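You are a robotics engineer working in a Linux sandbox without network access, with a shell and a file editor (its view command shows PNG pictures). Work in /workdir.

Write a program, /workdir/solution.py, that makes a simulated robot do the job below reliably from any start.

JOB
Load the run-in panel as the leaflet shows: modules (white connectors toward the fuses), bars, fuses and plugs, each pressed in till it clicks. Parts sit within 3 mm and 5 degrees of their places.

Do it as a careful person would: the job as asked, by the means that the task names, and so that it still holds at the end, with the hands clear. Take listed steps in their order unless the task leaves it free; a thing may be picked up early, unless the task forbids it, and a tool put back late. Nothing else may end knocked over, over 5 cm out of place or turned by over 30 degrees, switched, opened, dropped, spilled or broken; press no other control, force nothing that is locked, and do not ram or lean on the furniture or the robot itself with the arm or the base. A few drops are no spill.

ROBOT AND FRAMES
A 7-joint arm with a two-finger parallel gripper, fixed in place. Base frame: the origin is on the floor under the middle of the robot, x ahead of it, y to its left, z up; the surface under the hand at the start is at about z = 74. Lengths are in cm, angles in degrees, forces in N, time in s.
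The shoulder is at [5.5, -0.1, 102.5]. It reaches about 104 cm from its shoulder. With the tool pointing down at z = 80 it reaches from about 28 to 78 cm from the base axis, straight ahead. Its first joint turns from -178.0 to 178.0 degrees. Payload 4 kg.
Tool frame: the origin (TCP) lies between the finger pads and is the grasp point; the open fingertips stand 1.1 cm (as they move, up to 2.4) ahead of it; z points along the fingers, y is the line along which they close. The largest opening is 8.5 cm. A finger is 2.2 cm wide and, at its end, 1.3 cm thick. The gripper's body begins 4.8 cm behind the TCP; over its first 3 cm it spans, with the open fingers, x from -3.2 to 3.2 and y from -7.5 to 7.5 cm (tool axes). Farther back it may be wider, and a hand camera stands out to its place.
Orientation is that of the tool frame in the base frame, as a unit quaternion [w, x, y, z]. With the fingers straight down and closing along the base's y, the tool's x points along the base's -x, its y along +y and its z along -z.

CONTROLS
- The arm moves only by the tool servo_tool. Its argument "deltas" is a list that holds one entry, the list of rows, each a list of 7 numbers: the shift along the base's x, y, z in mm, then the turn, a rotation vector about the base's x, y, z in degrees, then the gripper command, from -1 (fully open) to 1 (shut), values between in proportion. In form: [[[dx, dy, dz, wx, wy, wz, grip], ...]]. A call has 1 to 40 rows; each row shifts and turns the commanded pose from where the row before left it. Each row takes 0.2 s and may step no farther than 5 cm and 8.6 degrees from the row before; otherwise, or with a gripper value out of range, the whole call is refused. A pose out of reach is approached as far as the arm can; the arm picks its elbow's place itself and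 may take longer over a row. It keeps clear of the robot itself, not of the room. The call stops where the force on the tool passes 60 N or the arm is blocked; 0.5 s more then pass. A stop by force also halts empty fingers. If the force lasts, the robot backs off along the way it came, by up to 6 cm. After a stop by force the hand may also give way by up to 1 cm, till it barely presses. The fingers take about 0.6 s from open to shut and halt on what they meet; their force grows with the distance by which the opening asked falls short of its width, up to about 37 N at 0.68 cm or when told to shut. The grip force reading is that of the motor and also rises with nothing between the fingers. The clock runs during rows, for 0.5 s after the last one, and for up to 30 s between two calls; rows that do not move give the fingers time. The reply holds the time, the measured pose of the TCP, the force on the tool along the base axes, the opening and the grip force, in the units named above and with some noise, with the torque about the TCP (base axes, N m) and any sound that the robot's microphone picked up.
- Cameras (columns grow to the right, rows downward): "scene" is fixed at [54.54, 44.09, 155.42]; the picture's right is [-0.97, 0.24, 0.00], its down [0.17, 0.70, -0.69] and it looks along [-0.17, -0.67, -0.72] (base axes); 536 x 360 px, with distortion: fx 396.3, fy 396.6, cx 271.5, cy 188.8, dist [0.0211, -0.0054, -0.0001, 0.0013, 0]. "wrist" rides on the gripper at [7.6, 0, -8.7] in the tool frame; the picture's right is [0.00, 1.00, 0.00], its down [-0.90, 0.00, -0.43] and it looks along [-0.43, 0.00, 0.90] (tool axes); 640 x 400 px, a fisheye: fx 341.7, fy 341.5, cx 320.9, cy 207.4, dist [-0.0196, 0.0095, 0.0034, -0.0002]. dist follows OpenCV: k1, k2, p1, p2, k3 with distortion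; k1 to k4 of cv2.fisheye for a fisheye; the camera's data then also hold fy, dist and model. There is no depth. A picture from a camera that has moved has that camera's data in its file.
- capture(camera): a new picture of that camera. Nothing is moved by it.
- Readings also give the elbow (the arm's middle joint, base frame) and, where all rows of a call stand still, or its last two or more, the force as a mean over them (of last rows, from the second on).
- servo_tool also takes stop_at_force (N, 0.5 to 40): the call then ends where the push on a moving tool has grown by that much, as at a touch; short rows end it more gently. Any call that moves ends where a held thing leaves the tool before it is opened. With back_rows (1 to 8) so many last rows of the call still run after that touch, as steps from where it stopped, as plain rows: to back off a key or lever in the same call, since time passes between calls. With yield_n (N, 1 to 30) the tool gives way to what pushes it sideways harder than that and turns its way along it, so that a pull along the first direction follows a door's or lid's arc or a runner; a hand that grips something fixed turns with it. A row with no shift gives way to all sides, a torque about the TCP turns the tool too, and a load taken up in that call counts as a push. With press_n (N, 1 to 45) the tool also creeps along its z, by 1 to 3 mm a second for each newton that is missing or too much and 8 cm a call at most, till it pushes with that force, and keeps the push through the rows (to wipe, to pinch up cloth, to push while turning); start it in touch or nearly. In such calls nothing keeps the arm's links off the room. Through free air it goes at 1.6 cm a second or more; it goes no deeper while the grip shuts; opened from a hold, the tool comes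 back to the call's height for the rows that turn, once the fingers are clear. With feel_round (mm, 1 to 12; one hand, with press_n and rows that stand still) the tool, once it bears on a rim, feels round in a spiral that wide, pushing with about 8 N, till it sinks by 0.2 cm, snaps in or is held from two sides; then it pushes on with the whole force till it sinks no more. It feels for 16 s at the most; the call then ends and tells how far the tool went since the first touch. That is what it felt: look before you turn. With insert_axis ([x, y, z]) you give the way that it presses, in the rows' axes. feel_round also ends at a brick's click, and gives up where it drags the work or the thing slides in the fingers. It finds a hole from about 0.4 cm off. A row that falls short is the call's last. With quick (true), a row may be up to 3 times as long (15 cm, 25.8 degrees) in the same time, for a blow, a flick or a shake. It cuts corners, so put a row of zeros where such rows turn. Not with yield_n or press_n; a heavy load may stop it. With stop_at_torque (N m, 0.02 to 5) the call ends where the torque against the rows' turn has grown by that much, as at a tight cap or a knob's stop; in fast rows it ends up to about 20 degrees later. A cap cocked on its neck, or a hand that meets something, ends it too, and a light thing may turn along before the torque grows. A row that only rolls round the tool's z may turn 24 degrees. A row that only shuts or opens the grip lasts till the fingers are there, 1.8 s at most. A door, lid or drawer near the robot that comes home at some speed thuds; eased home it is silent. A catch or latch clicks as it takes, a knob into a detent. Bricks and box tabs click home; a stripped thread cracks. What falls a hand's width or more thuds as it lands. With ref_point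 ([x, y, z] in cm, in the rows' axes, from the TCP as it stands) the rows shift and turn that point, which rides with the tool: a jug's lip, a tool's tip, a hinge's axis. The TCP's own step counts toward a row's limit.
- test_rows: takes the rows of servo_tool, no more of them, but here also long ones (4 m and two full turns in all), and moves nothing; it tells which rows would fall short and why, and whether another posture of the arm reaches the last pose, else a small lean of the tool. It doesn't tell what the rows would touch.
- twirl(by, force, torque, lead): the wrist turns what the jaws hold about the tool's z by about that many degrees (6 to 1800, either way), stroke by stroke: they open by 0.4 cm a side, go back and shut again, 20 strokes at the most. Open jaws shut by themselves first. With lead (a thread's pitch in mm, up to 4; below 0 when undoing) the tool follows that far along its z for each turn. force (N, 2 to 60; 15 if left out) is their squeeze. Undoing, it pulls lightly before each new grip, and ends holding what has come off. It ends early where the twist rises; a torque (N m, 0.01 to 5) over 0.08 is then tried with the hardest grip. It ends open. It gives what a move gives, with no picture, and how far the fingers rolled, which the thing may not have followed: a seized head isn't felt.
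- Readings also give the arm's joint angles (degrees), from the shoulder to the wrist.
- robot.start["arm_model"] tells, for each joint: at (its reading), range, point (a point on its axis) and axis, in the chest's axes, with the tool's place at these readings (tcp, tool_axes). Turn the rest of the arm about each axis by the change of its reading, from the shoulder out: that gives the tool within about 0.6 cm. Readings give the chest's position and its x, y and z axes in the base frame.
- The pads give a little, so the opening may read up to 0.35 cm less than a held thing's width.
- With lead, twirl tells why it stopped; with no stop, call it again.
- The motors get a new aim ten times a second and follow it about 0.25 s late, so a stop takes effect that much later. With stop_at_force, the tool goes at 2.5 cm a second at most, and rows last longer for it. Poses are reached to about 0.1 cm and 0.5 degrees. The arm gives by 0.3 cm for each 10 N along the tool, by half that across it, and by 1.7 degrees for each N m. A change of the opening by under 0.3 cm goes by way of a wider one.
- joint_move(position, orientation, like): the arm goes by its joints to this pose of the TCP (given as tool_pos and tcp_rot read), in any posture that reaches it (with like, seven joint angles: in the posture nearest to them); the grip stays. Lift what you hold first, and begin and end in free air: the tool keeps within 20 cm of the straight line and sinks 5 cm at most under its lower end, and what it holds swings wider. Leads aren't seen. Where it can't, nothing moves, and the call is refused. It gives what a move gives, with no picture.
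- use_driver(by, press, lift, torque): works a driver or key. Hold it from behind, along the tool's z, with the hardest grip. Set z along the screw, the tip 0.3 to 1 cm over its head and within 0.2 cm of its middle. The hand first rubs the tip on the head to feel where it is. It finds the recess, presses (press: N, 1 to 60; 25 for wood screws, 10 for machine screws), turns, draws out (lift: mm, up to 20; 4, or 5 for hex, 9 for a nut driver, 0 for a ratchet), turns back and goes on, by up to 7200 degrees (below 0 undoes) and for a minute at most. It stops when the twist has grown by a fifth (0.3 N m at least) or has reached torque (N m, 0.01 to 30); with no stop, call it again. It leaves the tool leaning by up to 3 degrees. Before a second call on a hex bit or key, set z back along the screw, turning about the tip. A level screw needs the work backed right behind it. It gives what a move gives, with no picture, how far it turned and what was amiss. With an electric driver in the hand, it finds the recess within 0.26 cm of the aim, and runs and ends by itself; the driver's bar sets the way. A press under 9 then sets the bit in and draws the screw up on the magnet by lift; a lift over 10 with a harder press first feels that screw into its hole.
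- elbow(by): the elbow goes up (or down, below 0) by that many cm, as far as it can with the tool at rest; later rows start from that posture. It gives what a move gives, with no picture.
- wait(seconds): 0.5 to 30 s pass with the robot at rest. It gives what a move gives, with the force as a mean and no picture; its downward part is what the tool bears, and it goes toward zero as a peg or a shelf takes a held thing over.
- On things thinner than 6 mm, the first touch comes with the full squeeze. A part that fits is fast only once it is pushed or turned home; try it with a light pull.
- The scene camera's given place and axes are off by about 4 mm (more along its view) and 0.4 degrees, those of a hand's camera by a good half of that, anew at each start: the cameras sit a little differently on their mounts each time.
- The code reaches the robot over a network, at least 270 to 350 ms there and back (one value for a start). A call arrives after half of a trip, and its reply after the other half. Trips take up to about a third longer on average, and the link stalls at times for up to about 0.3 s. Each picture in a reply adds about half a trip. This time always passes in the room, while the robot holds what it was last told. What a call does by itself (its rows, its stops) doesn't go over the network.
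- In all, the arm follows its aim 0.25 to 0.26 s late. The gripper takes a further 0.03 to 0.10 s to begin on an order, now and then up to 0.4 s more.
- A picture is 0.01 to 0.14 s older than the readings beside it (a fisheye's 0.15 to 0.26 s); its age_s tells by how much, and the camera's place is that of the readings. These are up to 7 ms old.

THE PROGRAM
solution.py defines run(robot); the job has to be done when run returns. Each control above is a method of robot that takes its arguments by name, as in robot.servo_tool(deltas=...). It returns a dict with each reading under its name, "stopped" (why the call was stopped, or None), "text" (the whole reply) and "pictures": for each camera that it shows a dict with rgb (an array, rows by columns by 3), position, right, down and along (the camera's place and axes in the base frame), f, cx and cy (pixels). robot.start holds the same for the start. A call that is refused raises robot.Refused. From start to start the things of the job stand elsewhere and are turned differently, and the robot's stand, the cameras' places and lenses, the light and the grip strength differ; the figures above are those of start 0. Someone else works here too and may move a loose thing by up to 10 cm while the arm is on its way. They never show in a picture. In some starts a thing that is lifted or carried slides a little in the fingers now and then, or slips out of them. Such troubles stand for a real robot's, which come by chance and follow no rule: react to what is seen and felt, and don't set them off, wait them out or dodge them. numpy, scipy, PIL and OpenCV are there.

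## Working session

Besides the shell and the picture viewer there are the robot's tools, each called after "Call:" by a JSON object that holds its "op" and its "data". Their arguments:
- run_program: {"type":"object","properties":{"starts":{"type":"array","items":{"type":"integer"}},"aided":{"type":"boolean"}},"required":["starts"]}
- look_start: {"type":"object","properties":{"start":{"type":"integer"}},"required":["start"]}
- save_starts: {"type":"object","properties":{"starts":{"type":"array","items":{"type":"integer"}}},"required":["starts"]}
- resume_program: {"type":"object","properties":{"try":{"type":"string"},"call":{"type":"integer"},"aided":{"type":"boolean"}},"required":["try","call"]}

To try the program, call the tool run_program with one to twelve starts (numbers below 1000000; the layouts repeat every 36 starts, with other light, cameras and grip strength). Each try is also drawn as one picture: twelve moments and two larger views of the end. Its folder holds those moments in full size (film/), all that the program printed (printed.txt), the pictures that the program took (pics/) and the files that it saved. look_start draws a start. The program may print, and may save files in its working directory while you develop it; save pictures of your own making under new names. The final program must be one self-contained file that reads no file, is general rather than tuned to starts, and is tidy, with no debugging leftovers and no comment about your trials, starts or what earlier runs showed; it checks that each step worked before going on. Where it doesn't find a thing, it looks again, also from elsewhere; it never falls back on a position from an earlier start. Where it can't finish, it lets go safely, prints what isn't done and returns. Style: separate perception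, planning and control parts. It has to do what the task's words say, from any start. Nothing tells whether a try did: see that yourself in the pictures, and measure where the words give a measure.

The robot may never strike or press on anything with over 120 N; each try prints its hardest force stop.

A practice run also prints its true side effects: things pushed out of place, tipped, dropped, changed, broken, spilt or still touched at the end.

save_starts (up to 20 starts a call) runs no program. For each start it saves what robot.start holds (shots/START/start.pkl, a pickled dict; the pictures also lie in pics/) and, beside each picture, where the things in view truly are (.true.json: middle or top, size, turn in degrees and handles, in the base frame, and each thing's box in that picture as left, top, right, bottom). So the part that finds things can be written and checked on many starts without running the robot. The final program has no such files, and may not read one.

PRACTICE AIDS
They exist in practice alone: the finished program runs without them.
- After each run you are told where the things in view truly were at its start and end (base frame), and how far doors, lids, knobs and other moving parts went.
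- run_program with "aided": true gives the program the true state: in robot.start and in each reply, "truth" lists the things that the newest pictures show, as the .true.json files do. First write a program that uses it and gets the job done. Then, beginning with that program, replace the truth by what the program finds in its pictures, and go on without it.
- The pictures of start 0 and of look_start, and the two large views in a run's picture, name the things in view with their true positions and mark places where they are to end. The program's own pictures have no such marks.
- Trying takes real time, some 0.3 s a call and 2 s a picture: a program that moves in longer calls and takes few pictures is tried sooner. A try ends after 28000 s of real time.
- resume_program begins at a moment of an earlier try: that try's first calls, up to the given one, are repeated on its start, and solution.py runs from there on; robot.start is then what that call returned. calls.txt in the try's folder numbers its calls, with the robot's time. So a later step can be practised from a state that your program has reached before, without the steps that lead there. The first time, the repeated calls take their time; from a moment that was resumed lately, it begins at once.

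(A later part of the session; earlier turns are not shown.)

```bash
cd /workdir && cat src/60_parts.py src/65_world.py
```

```text
# =============================================================================
# Perception: the loose parts
# =============================================================================

class Part:
    """A part as last seen in its `views`.  `pose` is None while it is lost, `seat` is set once it is home."""

    def __init__(self, kind, colour):
        self.kind, self.colour, self.shape = kind, colour, kind.shape(colour)
        self.name = kind.name if kind is BAR else f"{colour} {kind.name}"
        self.pose, self.seat, self.views = None, None, []

    def centre(self):
        return carry(self.pose, self.shape.centre)


def behind(shape, pose):
    """A function that tells which points a thing hides from a view."""
    def hidden(view, points):
        rays = unit(points - view.eye) @ pose[:3, :3]
        return cast(shape.boxes, carry(inverse(pose), view.eye), rays)[0] < length(points - view.eye)

    return hidden


class Likeness:
    """Scores poses of a part near a point by how well its painted faces cover that paint in some views."""

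    def __init__(self, part, views, middle):
        points, normals, paints = part.shape.patches(min(0.7, 0.2 * part.shape.radius))
        self.points = np.float32(np.c_[points, np.ones(len(points))].T)
        self.normals, self.colourless = np.float32(unit(normals).T), part.colour in COLOURLESS
        own = paints == part.colour
        self.weights = np.float32(length(normals) * np.where(own, 1, -0.5) / length(normals[own]).sum() * 4)
        self.middle, self.layers, reach, cell = middle, [], part.shape.radius + 3, 0.1
        steps = np.arange(-reach, reach, cell)
        for view in views:
            axes = upended(unit(view.eye - middle))
            places = middle + lattice(steps, steps, [0])[:, [1, 0, 2]] @ axes
            pixels = view.project(places)
            layer = np.float32(view.evidence(part.colour, pixels) * view.shows(pixels)).reshape(len(steps), -1)
            # A pinhole camera that takes a point's offset from the middle to a place in the layer.
            distance = length(view.eye - middle)
            camera = np.array([[distance, 0, -reach], [0, distance, -reach], [0, 0, -cell]]) @ axes
            self.layers.append((layer, np.c_[camera, distance * np.array([reach, reach, cell])], axes[2]))

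    def __call__(self, poses):
        poses, score = np.float32(shifted(poses, -self.middle)), 0
        # Only the upper faces of a colourless part outshine the bench.
        weights = self.weights * (poses[:, 2, :3] @ self.normals > 0.6) if self.colourless else self.weights
        for layer, camera, toward in self.layers:
            column, row, depth = np.swapaxes(np.float32(camera) @ poses, 0, 1) @ self.points
            facing = np.maximum(np.float32(toward) @ poses[:, :3, :3] @ self.normals, 0)
            score = score + dot(facing * weights, cv2.remap(layer, column / depth, row / depth, cv2.INTER_LINEAR))
        return score / len(self.layers)


def turned(poses, rotations, pivot):
    """Poses turned in the base frame about a point of the thing."""
    point = poses[..., :3, :3] @ pivot + poses[..., :3, 3]
    rotation = rotations @ poses[..., :3, :3]
    return pose_of(rotation, point - rotation @ pivot)


def climb(score, poses, shape, sizes):
    """Moves each pose uphill on a score, in steps of these sizes."""
    moves = np.vstack([np.zeros(6), np.eye(6), -np.eye(6)])
    for size in sizes:
        rotations = turn(moves[:, 3:] * np.degrees(size / shape.radius))
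        trials = shifted(turned(poses[:, None], rotations, shape.centre), size * moves[:, :3])
        scores = score(trials.reshape(-1, 4, 4)).reshape(len(poses), -1)
        poses = trials[np.arange(len(poses)), scores.argmax(1)]
    return poses, scores.max(1)


def guesses(part, seed, score, terrain):
    """A few poses near a seed, in different attitudes, that have a high score; the best first."""
    shape, found = part.shape, []
    yaws = np.array([0, 180]) if part.kind is BAR else np.arange(0, 360, 20)
    for up in part.kind.rests:
        rotations = seed[:3, :3] @ turn(Z * yaws[:, None]) @ upended(up)
        poses = pose_of(rotations, seed[:3, 3] - rotations @ shape.boxes[0].mean(0))
        poses = shifted(poses, -Z * np.minimum(terrain.room(poses, shape.outline, 0).max(), 3))
        poses, scores = climb(score, poses, shape, (0.6, 0.4, 0.3))
        for _ in range(4 if part.kind is MODULE and not found else 2):
            best = np.argmax(scores)
            found.append(poses[best])
            scores[np.abs((yaws - yaws[best] + 180) % 360 - 180) < 50] = -9
    poses, scores = climb(score, np.array(found), shape, (0.5, 0.5, 0.5, 0.4, 0.4, 0.3, 0.3, 0.2, 0.2, 0.1))
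    return poses[np.argsort(-scores)], -np.sort(-scores)


def at_rest(part, pose, terrain):
    """The nearest pose in which the part lies on level ground in one of its attitudes, or None."""
    rests = np.vstack([part.kind.rests @ twin[:3, :3] for twin in part.kind.twins(np.eye(4))])
    rest = rests[np.argmax(rests @ pose[2, :3])]
    level = turned(pose, upended(pose[:3, :3] @ rest), part.shape.centre)
    cloud = carry(level, part.shape.surface(0.2))
    heights = cloud[:, 2] - terrain.under(cloud)
    lowest = cloud[:, 2] < cloud[:, 2].min() + 0.06
    if abs(heights.min()) > 0.6 or np.mean(heights[lowest] < heights.min() + 0.1) < 0.8:
        return None
    return shifted(level, -Z * heights.min())


def refine(part, pose, views, terrain, reach=0.5):
    """A pose fitted to the part's edges, and the share of them that the views bear out."""
    shape, hidden = part.shape, terrain.hides
    start, pose = pose, fit(shape, pose, views, (0.5, 0.5, 0.5, 8, 8, 8), reach, hidden)
    share = support(shape, pose, views, hidden)
    if part.kind is BAR:
        # Its narrow faces tell little of its roll, and it seldom lies other than flat on one of them.
        roll = np.degrees(np.arctan2(start[2, 1], start[2, 2]))
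        square = turned(start, turn(start[:3, 0] * (90 * round(roll / 90) - roll)), shape.centre)
        square = fit(shape, square, views, (0.5, 0.5, 0.5, 0.5, 8, 8), reach, hidden)
        if support(shape, square, views, hidden) + 0.07 > share:
            pose, share = square, support(shape, square, views, hidden)
    level = at_rest(part, pose, terrain)
    if level is not None:
        level = fit(shape, level, views, (0.5, 0.5, 0.01, 0.2, 0.2, 8), np.clip(2 * gap_between(level, pose)[0], 0.15, 0.5),
                    hidden, np.eye(3))
        level_share = support(shape, level, views, hidden)
        # A part can't be tilted where it has nothing to lean on.
        flat = np.ptp(terrain.under(carry(pose, shape.surface(0.5)), 0.3)) < 0.1
        if level_share + (0.12 if flat else 0.03) > share:
            return level, max(share, level_share)
    return pose, share


def identify(part, seed, views, terrain):
    """The best pose of a part near a seed, and how well the views bear it out."""
    if not views:
        return None, 0
    likeness = Likeness(part, views, seed[:3, 3])

    def score(poses):
        usual = np.abs(poses[:, 2, 0]) if part.kind is FUSE else poses[:, 2, 2]
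        return (likeness(poses) + 0.08 * np.clip(usual, 0, 0.8)
                - 0.1 * np.minimum(np.abs(terrain.room(poses, part.shape.outline, 0)), 2))

    def merit(fitted):
        return fitted[1] + 0.3 * score(fitted[0][None])[0]

    poses, scores = guesses(part, seed, score, terrain)
    fits = [refine(part, pose, views, terrain) for pose in poses[scores > max(0.12, 0.7 * scores[0])][:4]]
    if not fits:
        return None, 0
    # The body alone looks the same from either end and either way up.
    best, middle = max(fits, key=merit)[0], part.shape.boxes[0].mean(0)
    for axis in {MODULE: (X, Y, Z), BAR: ()}.get(part.kind, (X, Y)):
        flipped = turned(best, turn(180 * best[:3, :3] @ axis), middle)
        if part.kind is not MODULE or flipped[2, 2] > best[2, 2] - 0.5:
            fits.append(refine(part, flipped, views, terrain, 0.25))
    return max(fits, key=merit)


def in_hand(part, pose, view):
    """The pose of a held part that may have slid between the pads, and how well the view bears it out."""
    shape, axes = part.shape, view.tool[:3, :3]
    slides = lattice(spread(-1.2, 1.2, 0.2), spread(-0.4, 1.2, 0.2), spread(-36, 36, 6))
    pads = carry(inverse(pose) @ view.tool, Z * (fingertip(view.gap) - 0.4))
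    poses = shifted(turned(pose, turn(slides[:, 2:] * axes[:, 1]), pads), slides[:, :2] @ axes[:, ::2].T)
    likeliest = poses[np.argmax(Likeness(part, [view], carry(pose, shape.centre))(poses))]
    firm, loose = (0.2, 0.05, 0.02, 0.1, 6, 0.1), (0.3, 0.08, 0.3, 2.5, 6, 2.5)
    fits = [fit(shape, start, [view], spreads, 0.3, axes=axes)
            for start, spreads in ((pose, firm), (pose, loose), (likeliest, firm), (likeliest, loose))]
    shares = np.array([support(shape, fitted, [view]) for fitted in fits])
    best = np.argmax(shares - [0, 0.08, 0.06, 0.08])
    return fits[best], shares[best]


def seeds(part, plan, views, hidden, taken):
    """Rough poses where the views show a part's colour, outside the cells that are taken; the best first."""
    values = np.where(taken, -1, plan.mean(views, part.colour, hidden))
    if part.kind is BAR:
        def pattern(points):
            along, across = np.abs(points[:, :2]).T
            return ((along > 2.3) & (along < 11.7)) * (1.0 * (across < 0.6) - 1.0 * ((across > 0.85) & (across < 1.45)))\
                - 1.5 * ((along < 1.9) & (across < 0.5))

        return plan.matches(values, pattern, 12.5, np.arange(0, 180, 3), 0.12)
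    blurred = cv2.GaussianBlur(np.nan_to_num(values, nan=-1), (0, 0), 0.35 * part.shape.radius / plan.cell)
    return (pose_of(None, plan.points[cell]) for cell in plan.peaks(blurred, 1.2 * part.shape.radius, -0.85))


class World:
    """Where things are, as far as the pictures have shown."""

    SURE, LIKELY = 0.55, 0.36

    def __init__(self, panel, seats, racks, leaflet, shoulder):
        self.panel, self.bench = panel, shifted(panel, -Z * BOARD_HEIGHT)
        self.seats, self.leaflet, self.racks = seats, leaflet, racks
        self.ground = bare_terrain(panel, shoulder).plus([(LEAFLET, leaflet)] + racks)
        self.parts = [Part(kind, colour) for kind, colours in STEPS for colour in colours]

    def loose(self, kind, colour):
        return [part for part in self.parts if (part.kind, part.colour) == (kind, colour) and not part.seat]

    def empty_seats(self, kind, colour):
        filled = [part.seat for part in self.parts]
        return [seat for seat in self.seats if (seat.kind, seat.colour) == (kind, colour) and seat not in filled]

    def placed(self, without=()):
        return [(part.shape, part.pose) for part in self.parts if part.pose is not None and part not in without]

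    def terrain(self, without=()):
        return self.ground.plus(self.placed(without))

    def _taken(self, points, colour):
        """Which points lie on something known to have this colour, or where no part can be."""
        foot = carry(inverse(self.leaflet @ pose_of(turn(-X * LEAFLET_LEAN))), points)
        taken = (np.abs(foot[..., 0]) < LEAFLET.high[0] + 0.5) & (foot[..., 1] > -0.3)
        labels = [seat.label for seat in self.seats if seat.colour == colour]
        labels = PANEL.boxes[np.array(PANEL.paints) == "label"] if colour in COLOURLESS else np.vstack(labels)
        taken |= covers(labels, carry(inverse(self.panel), points), 0.3)
        for part in self.parts:
            if part.pose is not None and (part.colour == colour or colour in COLOURLESS):
                cloud = carry(part.pose, part.shape.surface(0.5))
                near = np.linalg.norm((points - part.centre())[..., :2], axis=-1) < part.shape.radius + 1
                taken[near] |= cKDTree(cloud[:, :2]).query(points[near][:, :2])[0] < 0.5
        return taken

    def _is_known(self, part, pose):
        """Whether a part at this pose would take up the room of another one."""
        cloud = carry(pose, part.shape.surface(0.5))
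        return any(np.mean(shape.depth(carry(inverse(other), cloud)) > -0.05) > 0.15
                   for shape, other in self.placed([part]))

    def search(self, views, centre=None, reach=0):
        """Looks for all lost parts in the views, on the whole bench or within reach of a point."""
        xs, ys = BENCH_X, (BENCH_Y[0], 40)
        if centre is not None:
            x, y, _ = carry(inverse(self.bench), centre)
            xs, ys = (x - reach, x + reach), (y - reach, y + reach)
        for colour in ("metal", "green", "blue", "red", "yellow", "pink", "orange", "purple", "white"):
            lost = [part for part in self.parts if part.colour == colour and part.pose is None]
            if lost:
                self._search_colour(lost, views, Plan(self.bench, xs, ys, 0.25))

    def _search_colour(self, lost, views, plan):
        model = lost[0]
        plan.points[..., 2] = self.ground.under(plan.points) + model.kind.lying
        terrain, doubtful = self.terrain(), []
        found = seeds(model, plan, views, behind(LEAFLET, self.leaflet), self._taken(plan.points, model.colour))
        for seed in itertools.islice(found, len(lost) + 6):
            if not lost:
                return
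            tried = any(share > 0.45 and length(carry(pose, model.shape.centre) - seed[:3, 3]) < 2.5 for share, pose in doubtful)
            if not tried and not self._taken(seed[None, :3, 3], model.colour)[0]:
                pose, share = identify(model, seed, sharpest(views, seed[:3, 3], 3), terrain)
                # Much else is white, so a white part is taken to be where it fits best of all.
                if share > self.SURE and model.colour != "white" and not self._is_known(lost[-1], pose):
                    self._found(lost.pop(), pose, views)
                elif share > self.LIKELY:
                    doubtful.append((share, pose))
        for _, pose in sorted(doubtful, key=lambda fitted: -fitted[0]):
            if lost and not self._is_known(lost[-1], pose):
                self._found(lost.pop(), pose, views)

    @staticmethod
    def _found(part, pose, views):
        part.pose = pose
        part.views = sharpest(views, part.centre(), 2)

    def confirm(self, part, view):
        """Makes a part's pose exact with a new, close view; tells whether it still lies as the older views show it."""
        terrain, views = self.terrain([part]), [view] + part.views
        seed = pose_of(part.pose[:3, :3] if part.kind is not BAR else turn(Z * heading(part.pose[:3, 0])), part.centre())
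        fits = [refine(part, part.pose, views, terrain), identify(part, seed, views, terrain)]
        pose = fits[int(fits[1][1] > fits[0][1] + 0.02)][0]
        fresh = fit(part.shape, pose, [view], (0.5, 0.5, 0.003, 0.05, 0.05, 8), 0.25, terrain.hides, np.eye(3))
        distance, angle = gap_between(pose, fresh)
        if support(part.shape, fresh, [view], terrain.hides) < self.LIKELY or distance > 0.2 or angle > 4:
            return False
        self._found(part, fresh, views)
        return True

    def sits(self, part, seat, views):
        """Whether the views show the part at this pose."""
        hidden = self.terrain([part]).hides
        pose = fit(part.shape, seat, views, (0.3, 0.3, 0.05, 1, 1, 4), 0.3, hidden)
        distance, angle = gap_between(pose, seat)
        return support(part.shape, pose, views, hidden) > 0.3 and distance < 0.25 and angle < 5
```

```bash
cd /workdir && cat src/75_grasps.py
```

```text
# =============================================================================
# Planning: how to take a part and where to bring it
# =============================================================================

HOVER = 5.0
# How much wider than the part the fingers open on each side, with room to spare and without.
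ROOMY, SNUG = 0.65, 0.28
STEEPEST = 62
# How far a part may drop as it is set aside, where the pads reach the bench before it does.
DROP = 0.6


class Grasps:
    """The ways to hold a kind of part by one pair of its faces, as poses of the tool in the part's frame."""

    def __init__(self, shape, axis, box, penalty):
        low, high = np.reshape(box, (3, 2)).T
        self.width, middle, size = (high - low)[axis], (low + high) / 2, np.delete(high - low, axis)
        face = np.insert(lattice(*((np.arange(12) - 5.5) / 12 * side for side in size)), axis, 0, 1)
        jaw, step = np.eye(3)[axis], np.clip(size.min() / 6, 0.1, 0.2)
        poses, costs, groups = [], [], []
        for group, angle in enumerate(np.arange(0, 360, 7.5)):
            along = turn(jaw * angle) @ np.roll(jaw, 1)
            axes = np.array([np.cross(jaw, along), jaw, along])
            side, _, depth = axes @ face.T
            half = side.max() + 0.8
            tips = lattice(spread(-half, half, max(step, half / 10)), [0],
                           spread(depth.min() + 0.1, min(depth.max() + 1.0, depth.min() + 3.2), step))
            # Only what the pads cover even if the hand falls a little short counts.
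            touching = (np.abs(side - tips[:, :1]) < PAD_HALF_WIDTH - 0.05) & (depth < tips[:, 2:] - 0.1)
            area = touching.mean(1) * size.prod()
            keep = area > min(0.25, 0.12 * size.prod())
            contact = touching[keep] @ face / touching[keep].sum(1)[:, None]
            poses.append(pose_of(axes.T, middle + (tips[keep] - Z * fingertip(self.width)) @ axes))
            costs.append(penalty + 5 * (1 - np.sqrt(area[keep] / min(size.prod(), 2.2 * size.min())).clip(0, 1))
                         + 0.4 * length(contact) + 0.15 * np.abs(tips[keep, 0]))
            groups.append(np.full(keep.sum(), group))
        pads = self.pads(0.2) * [1, 1.01, 1]
        clear = np.concatenate([shape.depth(carry(batch, pads)).max(1) < 0 for batch in poses])
        self.poses, self.costs, self.groups = (np.concatenate(each)[clear] for each in (poses, costs, groups))

    def pads(self, spare):
        """The rims of both pads, over the way that they go from so much wider than the part until they hold it."""
        tip = fingertip(self.width)
        across = spread(self.width / 2 + 0.02, self.width / 2 + spare + 1.3, 0.6)
        across = np.r_[across, -across]
        return np.vstack([lattice(spread(-PAD_HALF_WIDTH, PAD_HALF_WIDTH, 0.3), across, [tip]),
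                          lattice((-PAD_HALF_WIDTH, PAD_HALF_WIDTH), across, tip - np.array([0.4, 0.9, 1.5, 2.4]))])


class Goal(NamedTuple):
    """A pose to bring a part to, the seat if it is one, and what it costs to go on from there."""

    pose: np.ndarray
    seat: Seat = None
    cost: float = 0.0


@dataclass
class Move:
    """A part's way from where it lies to a seat, or to a spot on the bench where it can be taken anew."""

    cost: float
    part: Part
    grasp: np.ndarray
    width: float
    spare: float
    goal: np.ndarray
    seat: Seat


class Drag(NamedTuple):
    """Where the shut fingertips are to press on a part, and the shift by which they then slide it."""

    tool: np.ndarray
    shift: np.ndarray


def above(tool, height=HOVER):
    """The tool drawn back the most upright way along which the fingers pass the faces that they are to hold."""
    return shifted(tool, height * unit(Z - tool[..., :3, 1] * tool[..., 2:3, 1]))


class Planner:
    """Chooses grasps that leave room for the hand, and that the arm can reach, at both ends of a move."""

    # What it costs to set a part down and take it anew.
    REGRASP = 1.0

    def __init__(self, world, kinematics):
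        self.world, self.kinematics = world, kinematics
        self.grasps, self.hand = {}, None
        self.palm, self.wrist = Shape(PALM_BOXES, 9).surface(1.2), Shape(WRIST_BOXES, 9).surface(2.4)
        self.tips = Shape(finger_boxes(0)[:2], 9).surface(0.3)
        self.failed = []

    def _grasps(self, part):
        if part.kind not in self.grasps:
            self.grasps = {part.kind: [Grasps(part.shape, *hold) for hold in part.kind.holds]}
        return self.grasps[part.kind]

    @staticmethod
    def _pad_costs(grasps, chosen, pose, terrain, clearance):
        """What the chosen grasps cost with the part at a pose, by the tool's lean and the room for the pads."""
        tools = pose @ grasps.poses[chosen]
        lean = angle_between(tools[:, :3, 2], -Z)
        costs, spares = np.full(len(tools), np.inf), np.full(len(tools), SNUG)
        left = np.nonzero((lean < STEEPEST) & (np.abs(tools[:, 2, 1]) < 0.72))[0]
        for spare, margin, cost in ((SNUG, 0.1, 0.7), (SNUG, 0.3, 0.35), (ROOMY, 0.3, 0)):
            if len(left):
                left = left[terrain.room(tools[left], grasps.pads(spare), margin) > clearance]
                costs[left], spares[left] = cost + 0.5 * (lean[left] / 45) ** 2, spare
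        return costs, spares

    def hand_costs(self, tools, gap, terrain):
        """What it costs to have the hand at these poses and above them; infinite where it can't be."""
        costs = 1.5 * self.kinematics.solve(above(tools), tools)[1]
        links = Shape(finger_boxes(gap)[2:], 9).surface(0.7)
        for cloud, margin, least in ((links, 0.3, 0.1), (self.palm, 0.8, 0.4), (self.wrist, 1.6, 0.6)):
            left = np.nonzero(np.isfinite(costs))[0]
            if len(left):
                room = terrain.room(tools[left], cloud, margin)
                costs[left] += np.where(room > least, 0.5 * ramp(room, least + 1, least), np.inf)
        for tool in self.failed:
            near = (length(tools[:, :3, 3] - tool[:3, 3]) < 2) & (np.einsum("nij,ij->n", tools[:, :3, :3], tool[:3, :3]) > 2.9)
            costs += 1.5 * near
        return costs

    def _best_move(self, part, start, goals, terrain):
        """The cheapest move of a part from a pose to any of the goals, or None."""
        best = None
        for grasps in self._grasps(part):
            # A thin part is taken with the pads right down on the ground.
            costs, spares = self._pad_costs(grasps, slice(None), start, terrain, 0.02 if part.kind is FUSE else 0.12)
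            takes = np.nonzero(np.isfinite(costs))[0]
            for goal, seat, onward in goals if len(takes) else []:
                total = onward + (grasps.costs + costs)[takes] + self._pad_costs(grasps, takes, goal, terrain, 0.14)[0]
                order = np.argsort(total)[:np.isfinite(total).sum()]
                order = order[np.unique(grasps.groups[takes[order]], return_index=True)[1]]
                if not len(order):
                    continue
                chosen, total = np.tile(takes[order], 2), np.tile(total[order], 2)
                poses = grasps.poses[chosen] @ pose_of(turn(Z * np.repeat([[0], [180]], len(order), 0)))
                for pose in (start, goal):
                    total += self.hand_costs(pose @ poses, grasps.width + 2 * SNUG, terrain)
                if self.hand is not None and start is part.pose:
                    total += 0.08 * (3 - np.einsum("nij,ij->n", (start @ poses)[:, :3, :3], self.hand[:3, :3]))
                i = total.argmin()
                if total[i] < (best.cost if best else np.inf):
                    best = Move(total[i], part, poses[i], grasps.width, spares[chosen[i]], goal, seat)
        return best

    def _free_spots(self, terrain, near):
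        """Places on the bench with room around them, the handiest first and each well away from the others."""
        bench = self.world.bench
        plan = Plan(bench, (BENCH_X[0] + 8, BENCH_X[1] - 8), (BENCH_Y[0] + 5, 26), 1.0)
        free = sum(terrain.under(plan.points, margin) < bench[2, 3] + 0.05 for margin in (3.5, 4.5, 5.5, 7))
        reach = length((plan.points - self.kinematics.shoulder)[..., :2])
        scores = np.where(free > 0, 30 + free - ((reach - 48) / 12) ** 2 - length(plan.points - near) / 15, 0)
        return [plan.points[cell] for cell in itertools.islice(plan.peaks(scores, 8, 0.1), 12)]

    def _lying(self, part, up, spot, terrain):
        """Poses in which the part would lie on a spot with a direction of its frame up."""
        rotations = turn(Z * np.arange(0, 360, 30)[:, None]) @ upended(up)
        poses = pose_of(rotations, spot - rotations @ part.shape.centre)
        poses = shifted(poses, Z * (spot[2] - carry(poses[0], part.shape.outline)[:, 2].min()))
        on_bench = carry(inverse(self.world.bench) @ poses, part.shape.outline)[..., 1].min(1) > BENCH_Y[0] + 2
        return poses[on_bench & (terrain.room(poses, part.shape.outline, 1.2) > -0.05)]

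    def aside(self, part, seats, limit):
        """A move to a free spot from which the part gets to a seat, for less than a limit; or None.

        Where there is no limit, a move that only brings the part nearer to upright will do.
        """
        terrain, kind = self.world.terrain([part]), part.kind
        spots, best = self._free_spots(terrain, part.centre()), None
        for up in kind.rests[:kind.stable]:
            righting, tries = None, 6
            for spot in spots:
                poses = self._lying(part, up, spot, terrain)
                raised = [kind.twins(shifted(pose, Z * DROP)) for pose in poses]
                move = self._best_move(part, part.pose, [Goal(twin) for twins in raised for twin in twins], terrain)
                if move is None or move.cost + self.REGRASP + kind.cost > limit:
                    tries -= 2 * (len(poses) > 3)
                    if tries < 0:
                        break
                    continue
                if part.pose[2, :3] @ kind.rests[0] < up @ kind.rests[0] - 0.6:
                    righting = righting or move
                onward = [self._best_move(part, pose, seats, terrain) for pose in poses]
                goals = [Goal(twin, None, then.cost + self.REGRASP) for twins, then in zip(raised, onward) if then
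                         for twin in twins]
                move = self._best_move(part, part.pose, goals, terrain)
                if move and move.cost < limit:
                    if best and move.cost > limit - 0.5:
                        return move
                    best, limit = move, move.cost
                elif best:
                    return best
            if best or righting and not np.isfinite(limit):
                return best or righting
        return None

    def has_room(self, move, goal):
        """Whether the hand can bring the part to a goal as it now holds it."""
        tool, terrain = (goal @ move.grasp)[None], self.world.terrain([move.part])
        pads = Shape(finger_boxes(move.width + 0.04)[:2], 9).surface(0.3)
        return terrain.room(tool, pads, 0)[0] > -0.05 and np.isfinite(self.hand_costs(tool, move.width, terrain)[0])

    def put_away(self, move):
        """Poses on free spots in which the hand can set down the part that it holds."""
        terrain, kind = self.world.terrain([move.part]), move.part.kind
        for up, spot in itertools.product(kind.rests[:kind.stable], self._free_spots(terrain, move.goal[:3, 3])):
            poses = np.array([twin for pose in self._lying(move.part, up, spot, terrain) for twin in kind.twins(pose)])
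            if len(poses):
                tools = shifted(poses @ move.grasp, Z * DROP)
                lean = angle_between(tools[:, :3, 2], -Z)
                costs = self.hand_costs(tools, move.width, terrain) + np.where(lean < STEEPEST + 10, lean / 30, np.inf)
                if np.isfinite(costs).any():
                    yield poses[np.argmin(costs)]

    def pressing(self, part, point, slack):
        """Upright poses with the shut fingertips on a point of a part, give or take some slack, and their costs."""
        terrain, offsets = self.world.terrain([part]), lattice(*2 * [np.linspace(-slack, slack, 5)], [0])
        axes = part.pose[:3, :3] @ upended(part.pose[2, :3]).T @ turn(Z * np.arange(0, 360, 30)[:, None]) @ DOWN
        tools = pose_of(axes[:, None], point + Z * fingertip(0) + offsets @ np.swapaxes(axes, 1, 2)).reshape(-1, 4, 4)
        costs = self.hand_costs(tools, 0, terrain) + np.tile(length(offsets), len(axes))
        return tools, np.where(terrain.room(tools, self.tips, 0.1) > 0.05, costs, np.inf)

    def drag(self, part):
        """A way to slide a part out of a tight spot without lifting it, or None."""
        terrain, cloud = self.world.terrain([part]), carry(part.pose, part.shape.surface(0.2))
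        summit = cloud[cloud[:, 2] > cloud[:, 2].max() - 0.15]
        tools, costs = self.pressing(part, np.r_[summit[:, :2].mean(0), summit[:, 2].max()], 0.7)
        shifts = turn(Z * np.arange(0, 360, 15)[:, None]) @ X * 4.5
        ways = pose_of(None, shifts[:, None] * np.linspace(0, 1, 16)[:, None])

        def climb(points):
            """Per shift: the most that the ground under the points rises on the way."""
            ground = terrain.under(carry(ways.reshape(-1, 4, 4), points * [1, 1, 0])).max(1).reshape(len(shifts), -1)
            return (ground - np.minimum.accumulate(ground, 1)).max(1)

        ends = carry(ways[:, -1], cloud)
        crowding = sum(np.mean(terrain.under(ends, margin) > terrain.under(ends).min(1)[:, None] + 0.1, 1)
                       for margin in (0, 1, 2, 3, 4.5))
        crowding += 9 * (carry(inverse(self.world.bench), ends)[..., 1].min(1) < BENCH_Y[0] + 3)
        crowding += 30 * np.maximum(climb(cloud) - 0.05, 0)
        order = np.argsort(costs)[:min(40, np.isfinite(costs).sum())]
        totals = np.array([costs[i] + crowding + 30 * np.maximum(climb(carry(tools[i], self.tips)) - 0.05, 0)
                           + self.hand_costs(shifted(tools[[i] * len(shifts)], shifts), 0, terrain) for i in order])
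        if not len(order) or totals.min() > 9:
            return None
        tool, shift = np.unravel_index(totals.argmin(), totals.shape)
        return Drag(tools[order[tool]], shifts[shift])

    def next_move(self, parts, seats, hand=None):
        """The move that best serves to get one of the parts to one of the seats, with the hand at a pose; or None."""
        self.hand = hand
        goals = [Goal(twin, seat) for seat in seats for twin in seat.kind.twins(seat.pose)]
        moves = [self._best_move(part, part.pose, goals, self.world.terrain([part])) for part in parts]
        direct = min(filter(None, moves), key=lambda move: move.cost, default=None)
        if direct and direct.cost < 2 * self.REGRASP + direct.part.kind.cost:
            return direct
        return next(filter(None, (self.aside(part, goals, direct.cost if direct else np.inf) for part in parts)), direct)
```

```bash
cd /workdir && cat src/10_geometry.py src/20_models.py; cat dev/hooks.py dev/x_log.py dev/rec.py dev/lg.sh
```

```text
"""Loads the run-in panel: modules, hold-down bars, fuses and plugs.

The file has five parts: geometry, models of the things, perception, planning
and control.  Lengths are in cm, angles in degrees, forces in N.  A pose is a
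4 x 4 matrix that takes a thing's own frame to the base frame.
"""
import itertools
import re
from dataclasses import dataclass
from typing import NamedTuple

import cv2
import numpy as np
from scipy.optimize import linear_sum_assignment
from scipy.spatial import cKDTree
from scipy.spatial.transform import Rotation

# =============================================================================
# Geometry
# =============================================================================

X, Y, Z = np.eye(3)


def turn(rotvec):
    """The rotation matrix (or matrices) of a rotation vector in degrees."""
    return Rotation.from_rotvec(rotvec, degrees=True).as_matrix()


def rotvec_of(rotation):
    return Rotation.from_matrix(rotation).as_rotvec(degrees=True)


def pose_of(rotation=None, position=(0, 0, 0)):
    rotation = np.eye(3) if rotation is None else rotation
    position = np.asarray(position, float)
    pose = np.zeros(np.broadcast_shapes(rotation.shape[:-2], position.shape[:-1]) + (4, 4))
    pose[..., :3, :3], pose[..., :3, 3], pose[..., 3, 3] = rotation, position, 1
    return pose


def inverse(pose):
    back = np.swapaxes(pose[..., :3, :3], -1, -2)
    return pose_of(back, -(back @ pose[..., :3, 3:])[..., 0])


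def carry(pose, points):
    """Points given in a thing's frame, as the pose (or each of many) places them."""
    points = np.asarray(points, float)
    if pose.ndim == 2:
        return points @ pose[:3, :3].T + pose[:3, 3]
    if points.ndim == 1:
        return pose[..., :3, :3] @ points + pose[..., :3, 3]
    return np.swapaxes((pose[:, :3].reshape(-1, 4) @ np.c_[points, np.ones(len(points))].T).reshape(len(pose), 3, -1), 1, 2)


def shifted(pose, shift):
    moved = np.array(pose)
    moved[..., :3, 3] += shift
    return moved


def gap_between(a, b):
    """Distance and angle from one pose to another."""
    return length(a[:3, 3] - b[:3, 3]), length(rotvec_of(a[:3, :3] @ b[:3, :3].T))


def heading(vector):
    return np.degrees(np.arctan2(vector[1], vector[0]))


def angle_between(a, b):
    return np.degrees(np.arccos(np.clip(dot(unit(a), unit(b)), -1, 1)))


def dot(a, b):
    return np.einsum("...i,...i->...", a, b)


def length(vectors):
    return np.sqrt(dot(vectors, vectors))


def unit(vectors):
    return vectors / (length(vectors)[..., None] + 1e-12)


def upended(up):
    """The least turn that brings the direction `up` to the vertical."""
    axis = np.cross(up, Z) if np.abs(up[:2]).max() > 1e-6 else X
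    return turn(unit(axis) * angle_between(up, Z))


def spread(low, high, step):
    """Evenly spaced values from low to high, both included, at most step apart."""
    return np.linspace(low, high, int(np.ceil((high - low) / step - 1e-6)) + 1)


def lattice(*axes):
    return np.stack(np.meshgrid(*axes, indexing="ij"), -1).reshape(-1, len(axes))


# =============================================================================
# Models of the things, as painted boxes
# =============================================================================

def corners(spans):
    """Boxes given as (x0, x1, y0, y1, z0, z1), as pairs of their lowest and highest corners."""
    return np.array(spans, float).reshape(-1, 3, 2).transpose(0, 2, 1)


class Shape:
    """A rigid thing made of boxes (paint, x0, x1, y0, y1, z0, z1) in its own frame.

    Its edges are sampled every `step` cm for fitting to pictures.  `solids` are
    further boxes that take up room but make no edge worth looking for.
    """

    def __init__(self, boxes, step, solids=()):
        self.paints = [box[0] for box in boxes]
        self.boxes = corners([box[1:] for box in boxes])
        self.solids = corners([box[1:] for box in boxes] + list(solids))
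        self.low, self.high = self.solids[:, 0].min(0), self.solids[:, 1].max(0)
        self.centre = (self.low + self.high) / 2
        self.radius = np.linalg.norm(self.high - self.low) / 2
        self.outline = np.unique(np.vstack([lattice(*(spread(*span, 2.0) for span in box.T)) for box in self.solids
                                            if np.ptp(box, axis=0).min() > 0.09]), axis=0)
        self.edge_points, self.edge_tangents = self._sample_edges(step)
        self.surfaces = {}

    def _sample_edges(self, step):
        points, tangents = [], []
        for box, axis in itertools.product(self.boxes, range(3)):
            low, high = box[:, axis]
            if high - low < 0.3:
                continue
            count = max(1, round((high - low) / step))
            axes = list(box.T)
            axes[axis] = low + 0.08 + (high - low - 0.16) * (np.arange(count) + 0.5) / count
            points.append(lattice(*axes))
            tangents.append(np.tile(np.eye(3)[axis], (4 * count, 1)))
        return np.vstack(points), np.vstack(tangents)

    def surface(self, step):
        """Points on the faces of all its boxes."""
        if step not in self.surfaces:
            faces = [lattice(*(span if other == axis else spread(*span, step) for other, span in enumerate(box.T)))
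                     for box in self.solids for axis in range(3)]
            self.surfaces[step] = np.vstack(faces).astype(np.float32)
        return self.surfaces[step]

    def patches(self, step):
        """Its outer faces cut into small patches: their middles, their normals times their areas, their paints."""
        middles, normals, paints = [], [], []
        for (box, paint), axis, side in itertools.product(zip(self.boxes, self.paints), range(3), range(2)):
            size = box[1] - box[0]
            counts = np.where(np.arange(3) == axis, 1, np.ceil(size / step)).astype(int)
            axes = [low + span * (np.arange(count) + 0.5) / count for low, span, count in zip(box[0], size, counts)]
            axes[axis] = box[side, axis:axis + 1]
            points, normal = lattice(*axes), np.eye(3)[axis] * (2 * side - 1)
            area = size.prod() / size[axis] / len(points)
            points = points[(self.depth(points + 0.002 * normal) < 0) & (area > 0.004)]
            middles.append(points)
            normals.append(np.tile(normal * area, (len(points), 1)))
            paints += [paint] * len(points)
        return np.vstack(middles), np.vstack(normals), np.array(paints)

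    def depth(self, points):
        """How deep points lie inside the thing; below zero outside it."""
        inside = np.minimum(points[..., None, :] - self.solids[:, 0],
                            self.solids[:, 1] - points[..., None, :])
        return inside.min(-1).max(-1)


def block(paint, x, y, half_x, half_y, z0, z1):
    return (paint, x - half_x, x + half_x, y - half_y, y + half_y, z0, z1)


def decal(paint, x, y, half_x, half_y, z):
    return block(paint, x, y, half_x, half_y, z, z + 0.004)


def module_shape(colour):
    """Its +x end carries the white connector, and under that the tongue."""
    return Shape([block(colour, 0, 0, 2.3, 1.6, 0, 0.87),
                  block("pale", -0.8, 0, 1.12, 1.02, 0.87, 1.3),
                  decal(colour, -0.8, 0, 1.02, 0.92, 1.3),
                  block("pale", 1.72, 0, 0.37, 1.0, 0.87, 1.35),
                  decal("hollow", 1.72, 0, 0.28, 0.91, 1.35),
                  block("hollow", 0.86, 0.14, 0.27, 0.37, 0.87, 0.95),
                  block("dark", 1.2, 0, 0.45, 1.05, -0.48, 0)], 0.3)


def fuse_shape(colour):
    return Shape([block(colour, 0, 0, 0.25, 0.94, 0, 1.23),
                  block("metal", 0, 0.47, 0.05, 0.23, -0.64, 0),
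                  block("metal", 0, -0.47, 0.05, 0.23, -0.64, 0)], 0.14)


def plug_shape(colour):
    return Shape([block(colour, 0, 0, 0.77, 1.57, 0.03, 2.37),
                  block("dark", 0, 0, 0.38, 0.98, -0.6, 0.03)], 0.25)


def bar_shape(_):
    return Shape([block("metal", 0, 0, 11.7, 0.69, 0, 0.8),
                  block("dark", 0, 0, 2.0, 0.59, 0.8, 1.97),
                  decal("hole", 10.8, 0, 0.27, 0.27, 0.8),
                  decal("hole", -10.8, 0, 0.27, 0.27, 0.8)], 0.45)


@dataclass(eq=False)
class Kind:
    """What the parts of one sort have in common."""

    name: str
    shape: callable     # gives the Shape for a colour
    holds: list         # per way to hold it: the axis of the jaws, the box between them, and a penalty
    press: tuple        # the point on top where it is pressed home
    entry: float        # how far above its seat it first meets the panel
    lying: float        # about how high its colour shows as it lies on the bench
    rests: np.ndarray   # the directions of its frame that can point up as it lies, the usual one first
    stable: int         # how many of these, from the first on, it may be put down in
    cost: float = 0.7   # what the planner counts for an easy move to its seat
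    symmetric: bool = True

    def twins(self, pose):
        """The poses in which it looks the same."""
        return [pose, pose @ pose_of(turn(Z * 180))][:1 + self.symmetric]


MODULE_BODY = (-2.3, 2.3, -1.6, 1.6, 0, 0.87)
BAR_HANDLE = (-2.0, 2.0, -0.59, 0.59, 0.8, 1.97)
FUSE_BODY = (-0.25, 0.25, -0.94, 0.94, 0, 1.23)
PLUG_BODY = (-0.77, 0.77, -1.57, 1.57, 0.03, 2.37)

MODULE = Kind("module", module_shape, [(1, MODULE_BODY, 0), (0, MODULE_BODY, 0.4)], (1.2, 0, 1.35), 0.5, 1.0,
              unit(np.array([(0.145, 0, 1), Y, -Y, X, -X, -Z])), 5, symmetric=False)
BAR = Kind("bar", bar_shape, [(1, BAR_HANDLE, 0), (0, BAR_HANDLE, 1.0)], (0, 0, 1.97), 1.25, 0.8, np.array([Z, Y]), 2)
FUSE = Kind("fuse", fuse_shape, [(1, FUSE_BODY, 0), (0, FUSE_BODY, 0), (2, FUSE_BODY[:4] + (-0.64, 1.23), 1.0)],
            (0, 0, 1.23), 0.65, 0.45, np.array([X, Y, Z, -Z]), 1, cost=4.4)
PLUG = Kind("plug", plug_shape, [(0, PLUG_BODY, 0), (1, PLUG_BODY, 0.2)], (0, 0, 2.37), 0.6, 2.2,
            np.array([Z, X, Y, -Z]), 2)

# The leaflet's steps, in their order: the kind of part, and its colours.
STEPS = [(MODULE, ["green"] * 3), (MODULE, ["blue"] * 3), (MODULE, ["red"] * 3),
         (BAR, ["metal"] * 3), (FUSE, ["pink", "orange", "purple"]), (PLUG, ["white", "yellow"])]

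# The panel's frame lies on the board under the middle module, x toward the fuses.
BOARD_HEIGHT = 1.4
ROWS = (-6.6, 0, 6.6)
POST_X, POST_SHOULDER = 10.8, 2.0
# Per socket: kind, middle, half size and height; then the middle and half size of its label.
SOCKETS = ([(MODULE, (x, y, 2.4, 1.7, 0.55), (x, y - 2.63, 1.39, 0.3))
            for y in ROWS for x in (-6.2, 0, 6.2)]
           + [(FUSE, (14.1, y, 0.6, 1.3, 0.76), (14.1, y - 2.18, 1.0, 0.53)) for y in ROWS]
           + [(PLUG, (18.1, y, 0.9, 1.7, 0.66), (18.1, y - 2.39, 1.42, 0.45)) for y in (-3.6, 3.6)])
PANEL = Shape(
    [block("tan", 3.8, 0, 16.37, 10.37, -0.16, 0), decal("label", 0, 9.6, 5.0, 0.62, 0)]
    + [block("dark", *body[:4], 0, body[4]) for _, body, _ in SOCKETS]
    + [decal("label", *label, 0) for _, _, label in SOCKETS], 1.0,
    solids=[(-13.1, 20.7, -10.9, 10.9, -BOARD_HEIGHT, -0.1), (-15.3, 22.9, -1.2, 1.2, -BOARD_HEIGHT, -1.0),
            (-14.7, 22.3, -0.5, 0.5, -1.0, -0.6)]
    + [block("", x, y, 0.35, 0.35, 0, 0.25)[1:] for x in (-11.9, 19.5) for y in (-9.7, 9.7)]
    + [block("", x, y, half, half, 0, top)[1:] for x in (-POST_X, POST_X) for y in ROWS
       for half, top in ((0.6, POST_SHOULDER), (0.3, 3.2))])

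# The bench: about how high it is, and in the panel's frame its extent and spots to survey it from.
BENCH_HEIGHT = 74.0
BENCH_X, BENCH_Y = (-58.0, 65.0), (-21.5, 48.0)
SURVEY_SPOTS = [(-16, -8), (-40, -6), (-38, 18), (-12, 17), (18, 17), (46, 20), (48, -4), (24, -8)]
OTHER_SPOTS = [(0, -12), (-28, -12), (-50, 4), (-48, 28), (-24, 12), (4, 8), (32, 30), (56, 30), (56, 6), (38, -12)]

# The emptied module carrier, fuse stand and bar rest.
RACKS = [Shape([block("dark", 0, 0, 9.7, 9.1, 0, 0.7)]
               + [block("dark", x, y, 2.4, 1.7, 0.7, 1.25) for x in (-6.4, 0, 6.4) for y in (-6, 0, 6)], 1.0),
         Shape([block("dark", 0, 0, 11, 2.6, 0, 0.58)]
               + [block("dark", x, 0, 0.6, 1.3, 0.58, 1.38) for x in (-9.2, -5.2, -1.2)]
               + [block("dark", x, 0, 0.9, 1.7, 0.58, 1.33) for x in (3.65, 8.85)], 0.8),
         Shape([block("dark", 0, 0, 6.9, 3, 0, 0.4)]
               + [block("dark", x, 0, 0.6, 6.6, 0, 1.2) for x in (-7.5, 7.5)], 0.8)]

# The leaflet's frame lies at the middle of its lower edge, y up the sheet.
LEAFLET_LEAN = 61.0
LEAFLET = Shape([block("pale", 0, 15, 21, 15, -0.3, 0)], 2.0)

# ---- The hand, in the tool's frame ----

CAMERA_AT = np.array([7.6, 0, -8.7])
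FULL_GAP = 8.5
PAD_HALF_WIDTH = 1.1
DOWN = np.diag([-1.0, 1.0, -1.0])


def fingertip(gap):
    """How far the fingertips stand ahead of the TCP; they swing forward as they shut."""
    return np.sqrt(5.7 ** 2 - (gap / 2 - 0.5) ** 2) - 3.2


def finger_outlines(gap):
    """Clouds of points whose outlines cover what the hand's camera sees of the fingers."""
    inner, tip = gap / 2, fingertip(gap)
    pad = np.vstack([lattice((-1.1, 1.1), (inner, inner + 0.75), (tip, tip - 3.8)),
                     lattice((-0.8, 0.8), [inner + 1.3], (tip - 0.7, tip - 3.8))])
    link = lattice((-1.4, 1.4), (inner + 0.5, inner + 2.3), (tip - 3.0, tip - 4.6))
    knuckle = lattice((-2.0, 2.0), (0.5 * inner + 0.5, inner + 3.6), (tip - 4.2, -4.8, -8.0))
    return [cloud * [1, side, 1] for cloud in (pad, link, knuckle) for side in (-1, 1)]


def finger_boxes(gap):
    """Both fingers, as boxes that widen from the pads back to the knuckles."""
    inner, tip = gap / 2, fingertip(gap)
    boxes = []
    for half_x, y0, y1, z0, z1 in ((PAD_HALF_WIDTH, inner, inner + 1.3, tip - 3.8, tip),
                                   (0.8, inner + 1.0, inner + 1.75, tip - 3.8, tip - 1.5),
                                   (2.0, inner + 0.3, inner + 2.3, -4.8, tip - 3.8),
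                                   (1.4, inner + 1.0, inner + 3.4, -4.8, tip - 4.6)):
        boxes += [("dark", -half_x, half_x, y0, y1, z0, z1), ("dark", -half_x, half_x, -y1, -y0, z0, z1)]
    return boxes


PALM_BOXES = [block("dark", 0, 0, 3.2, 3.8, -7.8, -4.8), block("dark", 0, 0, 2.0, 7.5, -10.5, -4.8)]
WRIST_BOXES = [block("dark", 0, 0, 4.3, 4.3, -14, -7.8), block("dark", -5.0, 0, 1.5, 2.0, -14, -8),
               block("dark", 8.0, 0, 2.2, 1.8, -13, -7.8), block("pale", 5.5, 0, 3.0, 4.8, -19, -13.5),
               block("pale", 0, 0, 4.8, 4.8, -25, -14), block("pale", 0, 0, 6.0, 6.0, -36, -25)]


"""Wraps the program's functions so that a run logs what it saw and decided (dev only)."""
import numpy as np, time, pickle, builtins, resource
def install(G,R):
    np.set_printoptions(suppress=True,precision=2,linewidth=200)
    ev=open('ev.pkl','ab'); S={}
    def rel(a,b):
        d=G['inverse'](a)@b; return f"{d[:3,3].round(2)} {G['rotvec_of'](d[:3,:3]).round(1)}"
    def loc(p):
        W=S.get('W'); return (G['carry'](G['inverse'](W.panel),p)).round(1) if W else p
    def dump(tag,part,pose,view,**k): pickle.dump(dict(tag=tag,n=getattr(view,'n',None),kind=part.kind.name,colour=part.colour,pose=pose,mount=G['inverse'](view.given)@view.pose,**k),ev); ev.flush()
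    def wrap(owner,name,after=None,before=None):
        f=owner[name] if isinstance(owner,dict) else getattr(owner,name)
        def g(*a,**k):
            b=before(*a,**k) if before else None; t=time.process_time(); r=f(*a,**k)
            if after: after(r,b,time.process_time()-t,*a,**k)
            return r
        owner.__setitem__(name,g) if isinstance(owner,dict) else setattr(owner,name,g)
    def tag(r,b,t,*a,**k): r.n=R.n
    wrap(G['Arm'],'photo',tag)
    def searched(r,b,t,W,views,*a):
        S['W']=W; R.say(f'  SEARCH {t:.0f}s',[(p.name,loc(p.centre()).tolist()) if p.pose is not None else 'LOST '+p.name for p in b] if len(b)<8 else ['LOST '+p.name for p in b if p.pose is None])
        for p in b:
            if p.pose is not None and len(b)<8: dump('found',p,p.pose,p.views[0])
    wrap(G['World'],'search',searched,lambda W,*a:[p for p in W.parts if p.pose is None])
    def confirmed(r,b,t,W,p,v):
        sh=G['support'](p.shape,p.pose,[v]); R.say(f'  CONFIRM {p.name} {r} {rel(b,p.pose)} share {sh:.2f} up {p.pose[2,:3].round(2)} {t:.1f}s'); dump('confirm' if r else 'NOconfirm',p,p.pose,v)
    wrap(G['World'],'confirm',confirmed,lambda W,p,v:p.pose)
    def planned(m,b,t,P,parts,seats,hand=None):
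        pickle.dump(dict(tag='world',n=R.n,panel=P.world.panel,leaflet=P.world.leaflet,racks=[(G['RACKS'].index(a),q) for a,q in P.world.racks],poses=[p.pose for p in P.world.parts],colour=parts[0].colour,seats=[s.pose for s in seats],hand=hand),ev); ev.flush()
        if m is None: return R.say(f'  PLAN none {parts[0].name} {t:.1f}s')
        lean=[round(float(G['angle_between']((q@m.grasp)[:3,2],-G['Z']))) for q in (m.part.pose,m.goal)]
        R.say(f'  PLAN {m.part.name} at {loc(m.part.centre())} -> {"seat" if m.seat else "ASIDE"} {loc(m.goal[:3,3])} cost {m.cost:.1f} w {m.width:.1f} spare {m.spare} lean {lean} {t:.1f}s')
    wrap(G['Planner'],'next_move',planned)
    def held(r,b,t,p,pose,v):
        ax=v.tool[:3,:3]; c=p.shape.centre
        R.say(f"  INHAND {p.name} share {r[1]:.2f} d {((G['carry'](r[0],c)-G['carry'](pose,c))@ax).round(2)} rot {(G['rotvec_of'](r[0][:3,:3]@pose[:3,:3].T)@ax).round(1)}"); dump('inhand',p,r[0],v,prior=pose)
    wrap(G,'in_hand',held)
    def sits(r,b,t,W,p,seat,views):
        q=G['fit'](p.shape,seat,views,(.3,.3,.05,1,1,4),.3); R.say(f"  SITS {p.name} {r} {rel(seat,q)} share {G['support'](p.shape,q,views):.2f}"); dump('sits' if r else 'NOsits',p,seat,views[0])
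    wrap(G['World'],'sits',sits)
    def inserted(r,b,t,H,m): R.say(f"  INSERTED {m.part.name} {rel(m.goal,H.arm.pose@G['inverse'](m.grasp))} {H.arm.sounds}")
    wrap(G['Handler'],'insert',inserted)
    def say(*a): R.say('  PRINT',*a); builtins.print(*a)
    G['print']=say
def finish(R): R.say(f'END cpu {time.process_time():.0f}s mem {resource.getrusage(0).ru_maxrss/1e3:.0f}MB real {time.time()-R.t0:.0f}s')


# ---- development logging ----
import sys, time, pickle, traceback; sys.path.insert(0,'/workdir/dev')
from rec import Rec
import hooks
_run = run
def run(robot):
    robot = Rec(robot); hooks.install(globals(), robot)
    try: _run(robot)
    except Exception:
        robot.say(traceback.format_exc()); raise
    finally: hooks.finish(robot)
"""Recording proxy: logs every call and reply, and saves views with the tool pose."""
import pickle,time,numpy as np
class Rec:
    def __init__(s,robot):
        s.r=robot; s.start=robot.start; s.Refused=robot.Refused; s.n=0; s.log=open('log.txt','a'); s.pk=open('rec.pkl','ab'); s.t0=time.time(); s.truth=robot.start.get('truth')
        pickle.dump(('start',{},robot.start),s.pk); s.pk.flush()
    def say(s,*a): print(*a,file=s.log,flush=True)
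    def __getattr__(s,name):
        def call(**kw):
            s.n+=1
            try: r=getattr(s.r,name)(**kw)
            except s.Refused as e:
                s.say(f'#{s.n} {name} REFUSED {str(e)[:200]}'); pickle.dump((name,kw,str(e)),s.pk); s.pk.flush(); raise
            pickle.dump((name,kw,r),s.pk); s.pk.flush()
            if r.get('truth'): s.truth=r['truth']
            if name=='capture': s.say(f'#{s.n} capture {kw["camera"]} real={time.time()-s.t0:.0f}')
            elif name=='test_rows': s.say(f'#{s.n} test_rows',r['text'][:300])
            else:
                extra=[l[:90] for l in r['text'].split('\n') if not l.startswith(('t:','tool_pos','tcp_rot','contact_f','torque','finger_','joint','elbow','chest'))]
                o={k:v for k,v in kw.items() if k not in('deltas','position','orientation','like')}
                d=np.sum(kw['deltas'][0],0)[:3].round(1).tolist() if 'deltas' in kw else np.round(np.array(r['joint angles'])-kw['like']).astype(int).tolist() if 'like' in kw else ''
                s.say(f"#{s.n} {name[:5]} {d} {o or ''} t={r['t']} p={r['tool_pos']} F={r['contact_force']} gap={r['finger_gap']}",np.round(r['joint angles']).astype(int).tolist() if name=='joint_move' else '',extra or '')
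            return r
        return call
def records(path):
    f=open(path,'rb')
    while True:
        try: yield pickle.load(f)
        except EOFError: return
#!/bin/bash
# lg.sh run_start from to
f=/workdir/runs/${1%_*}_start${1#*_}/log.txt
awk -v a="$2" -v b="$3" '/^#/{n=substr($1,2)+0} n>=a&&n<=b' $f | grep -v "capture" | sed 's/stopped in row/STOP/; s/: the force on the tool changed.*//; s/ t=[0-9.]*//; s/.mean force.*//; s/stop_at_force/f/; s/joint \[[-0-9, ]*\]/joint/' | cut -c1-${4:-150}
```

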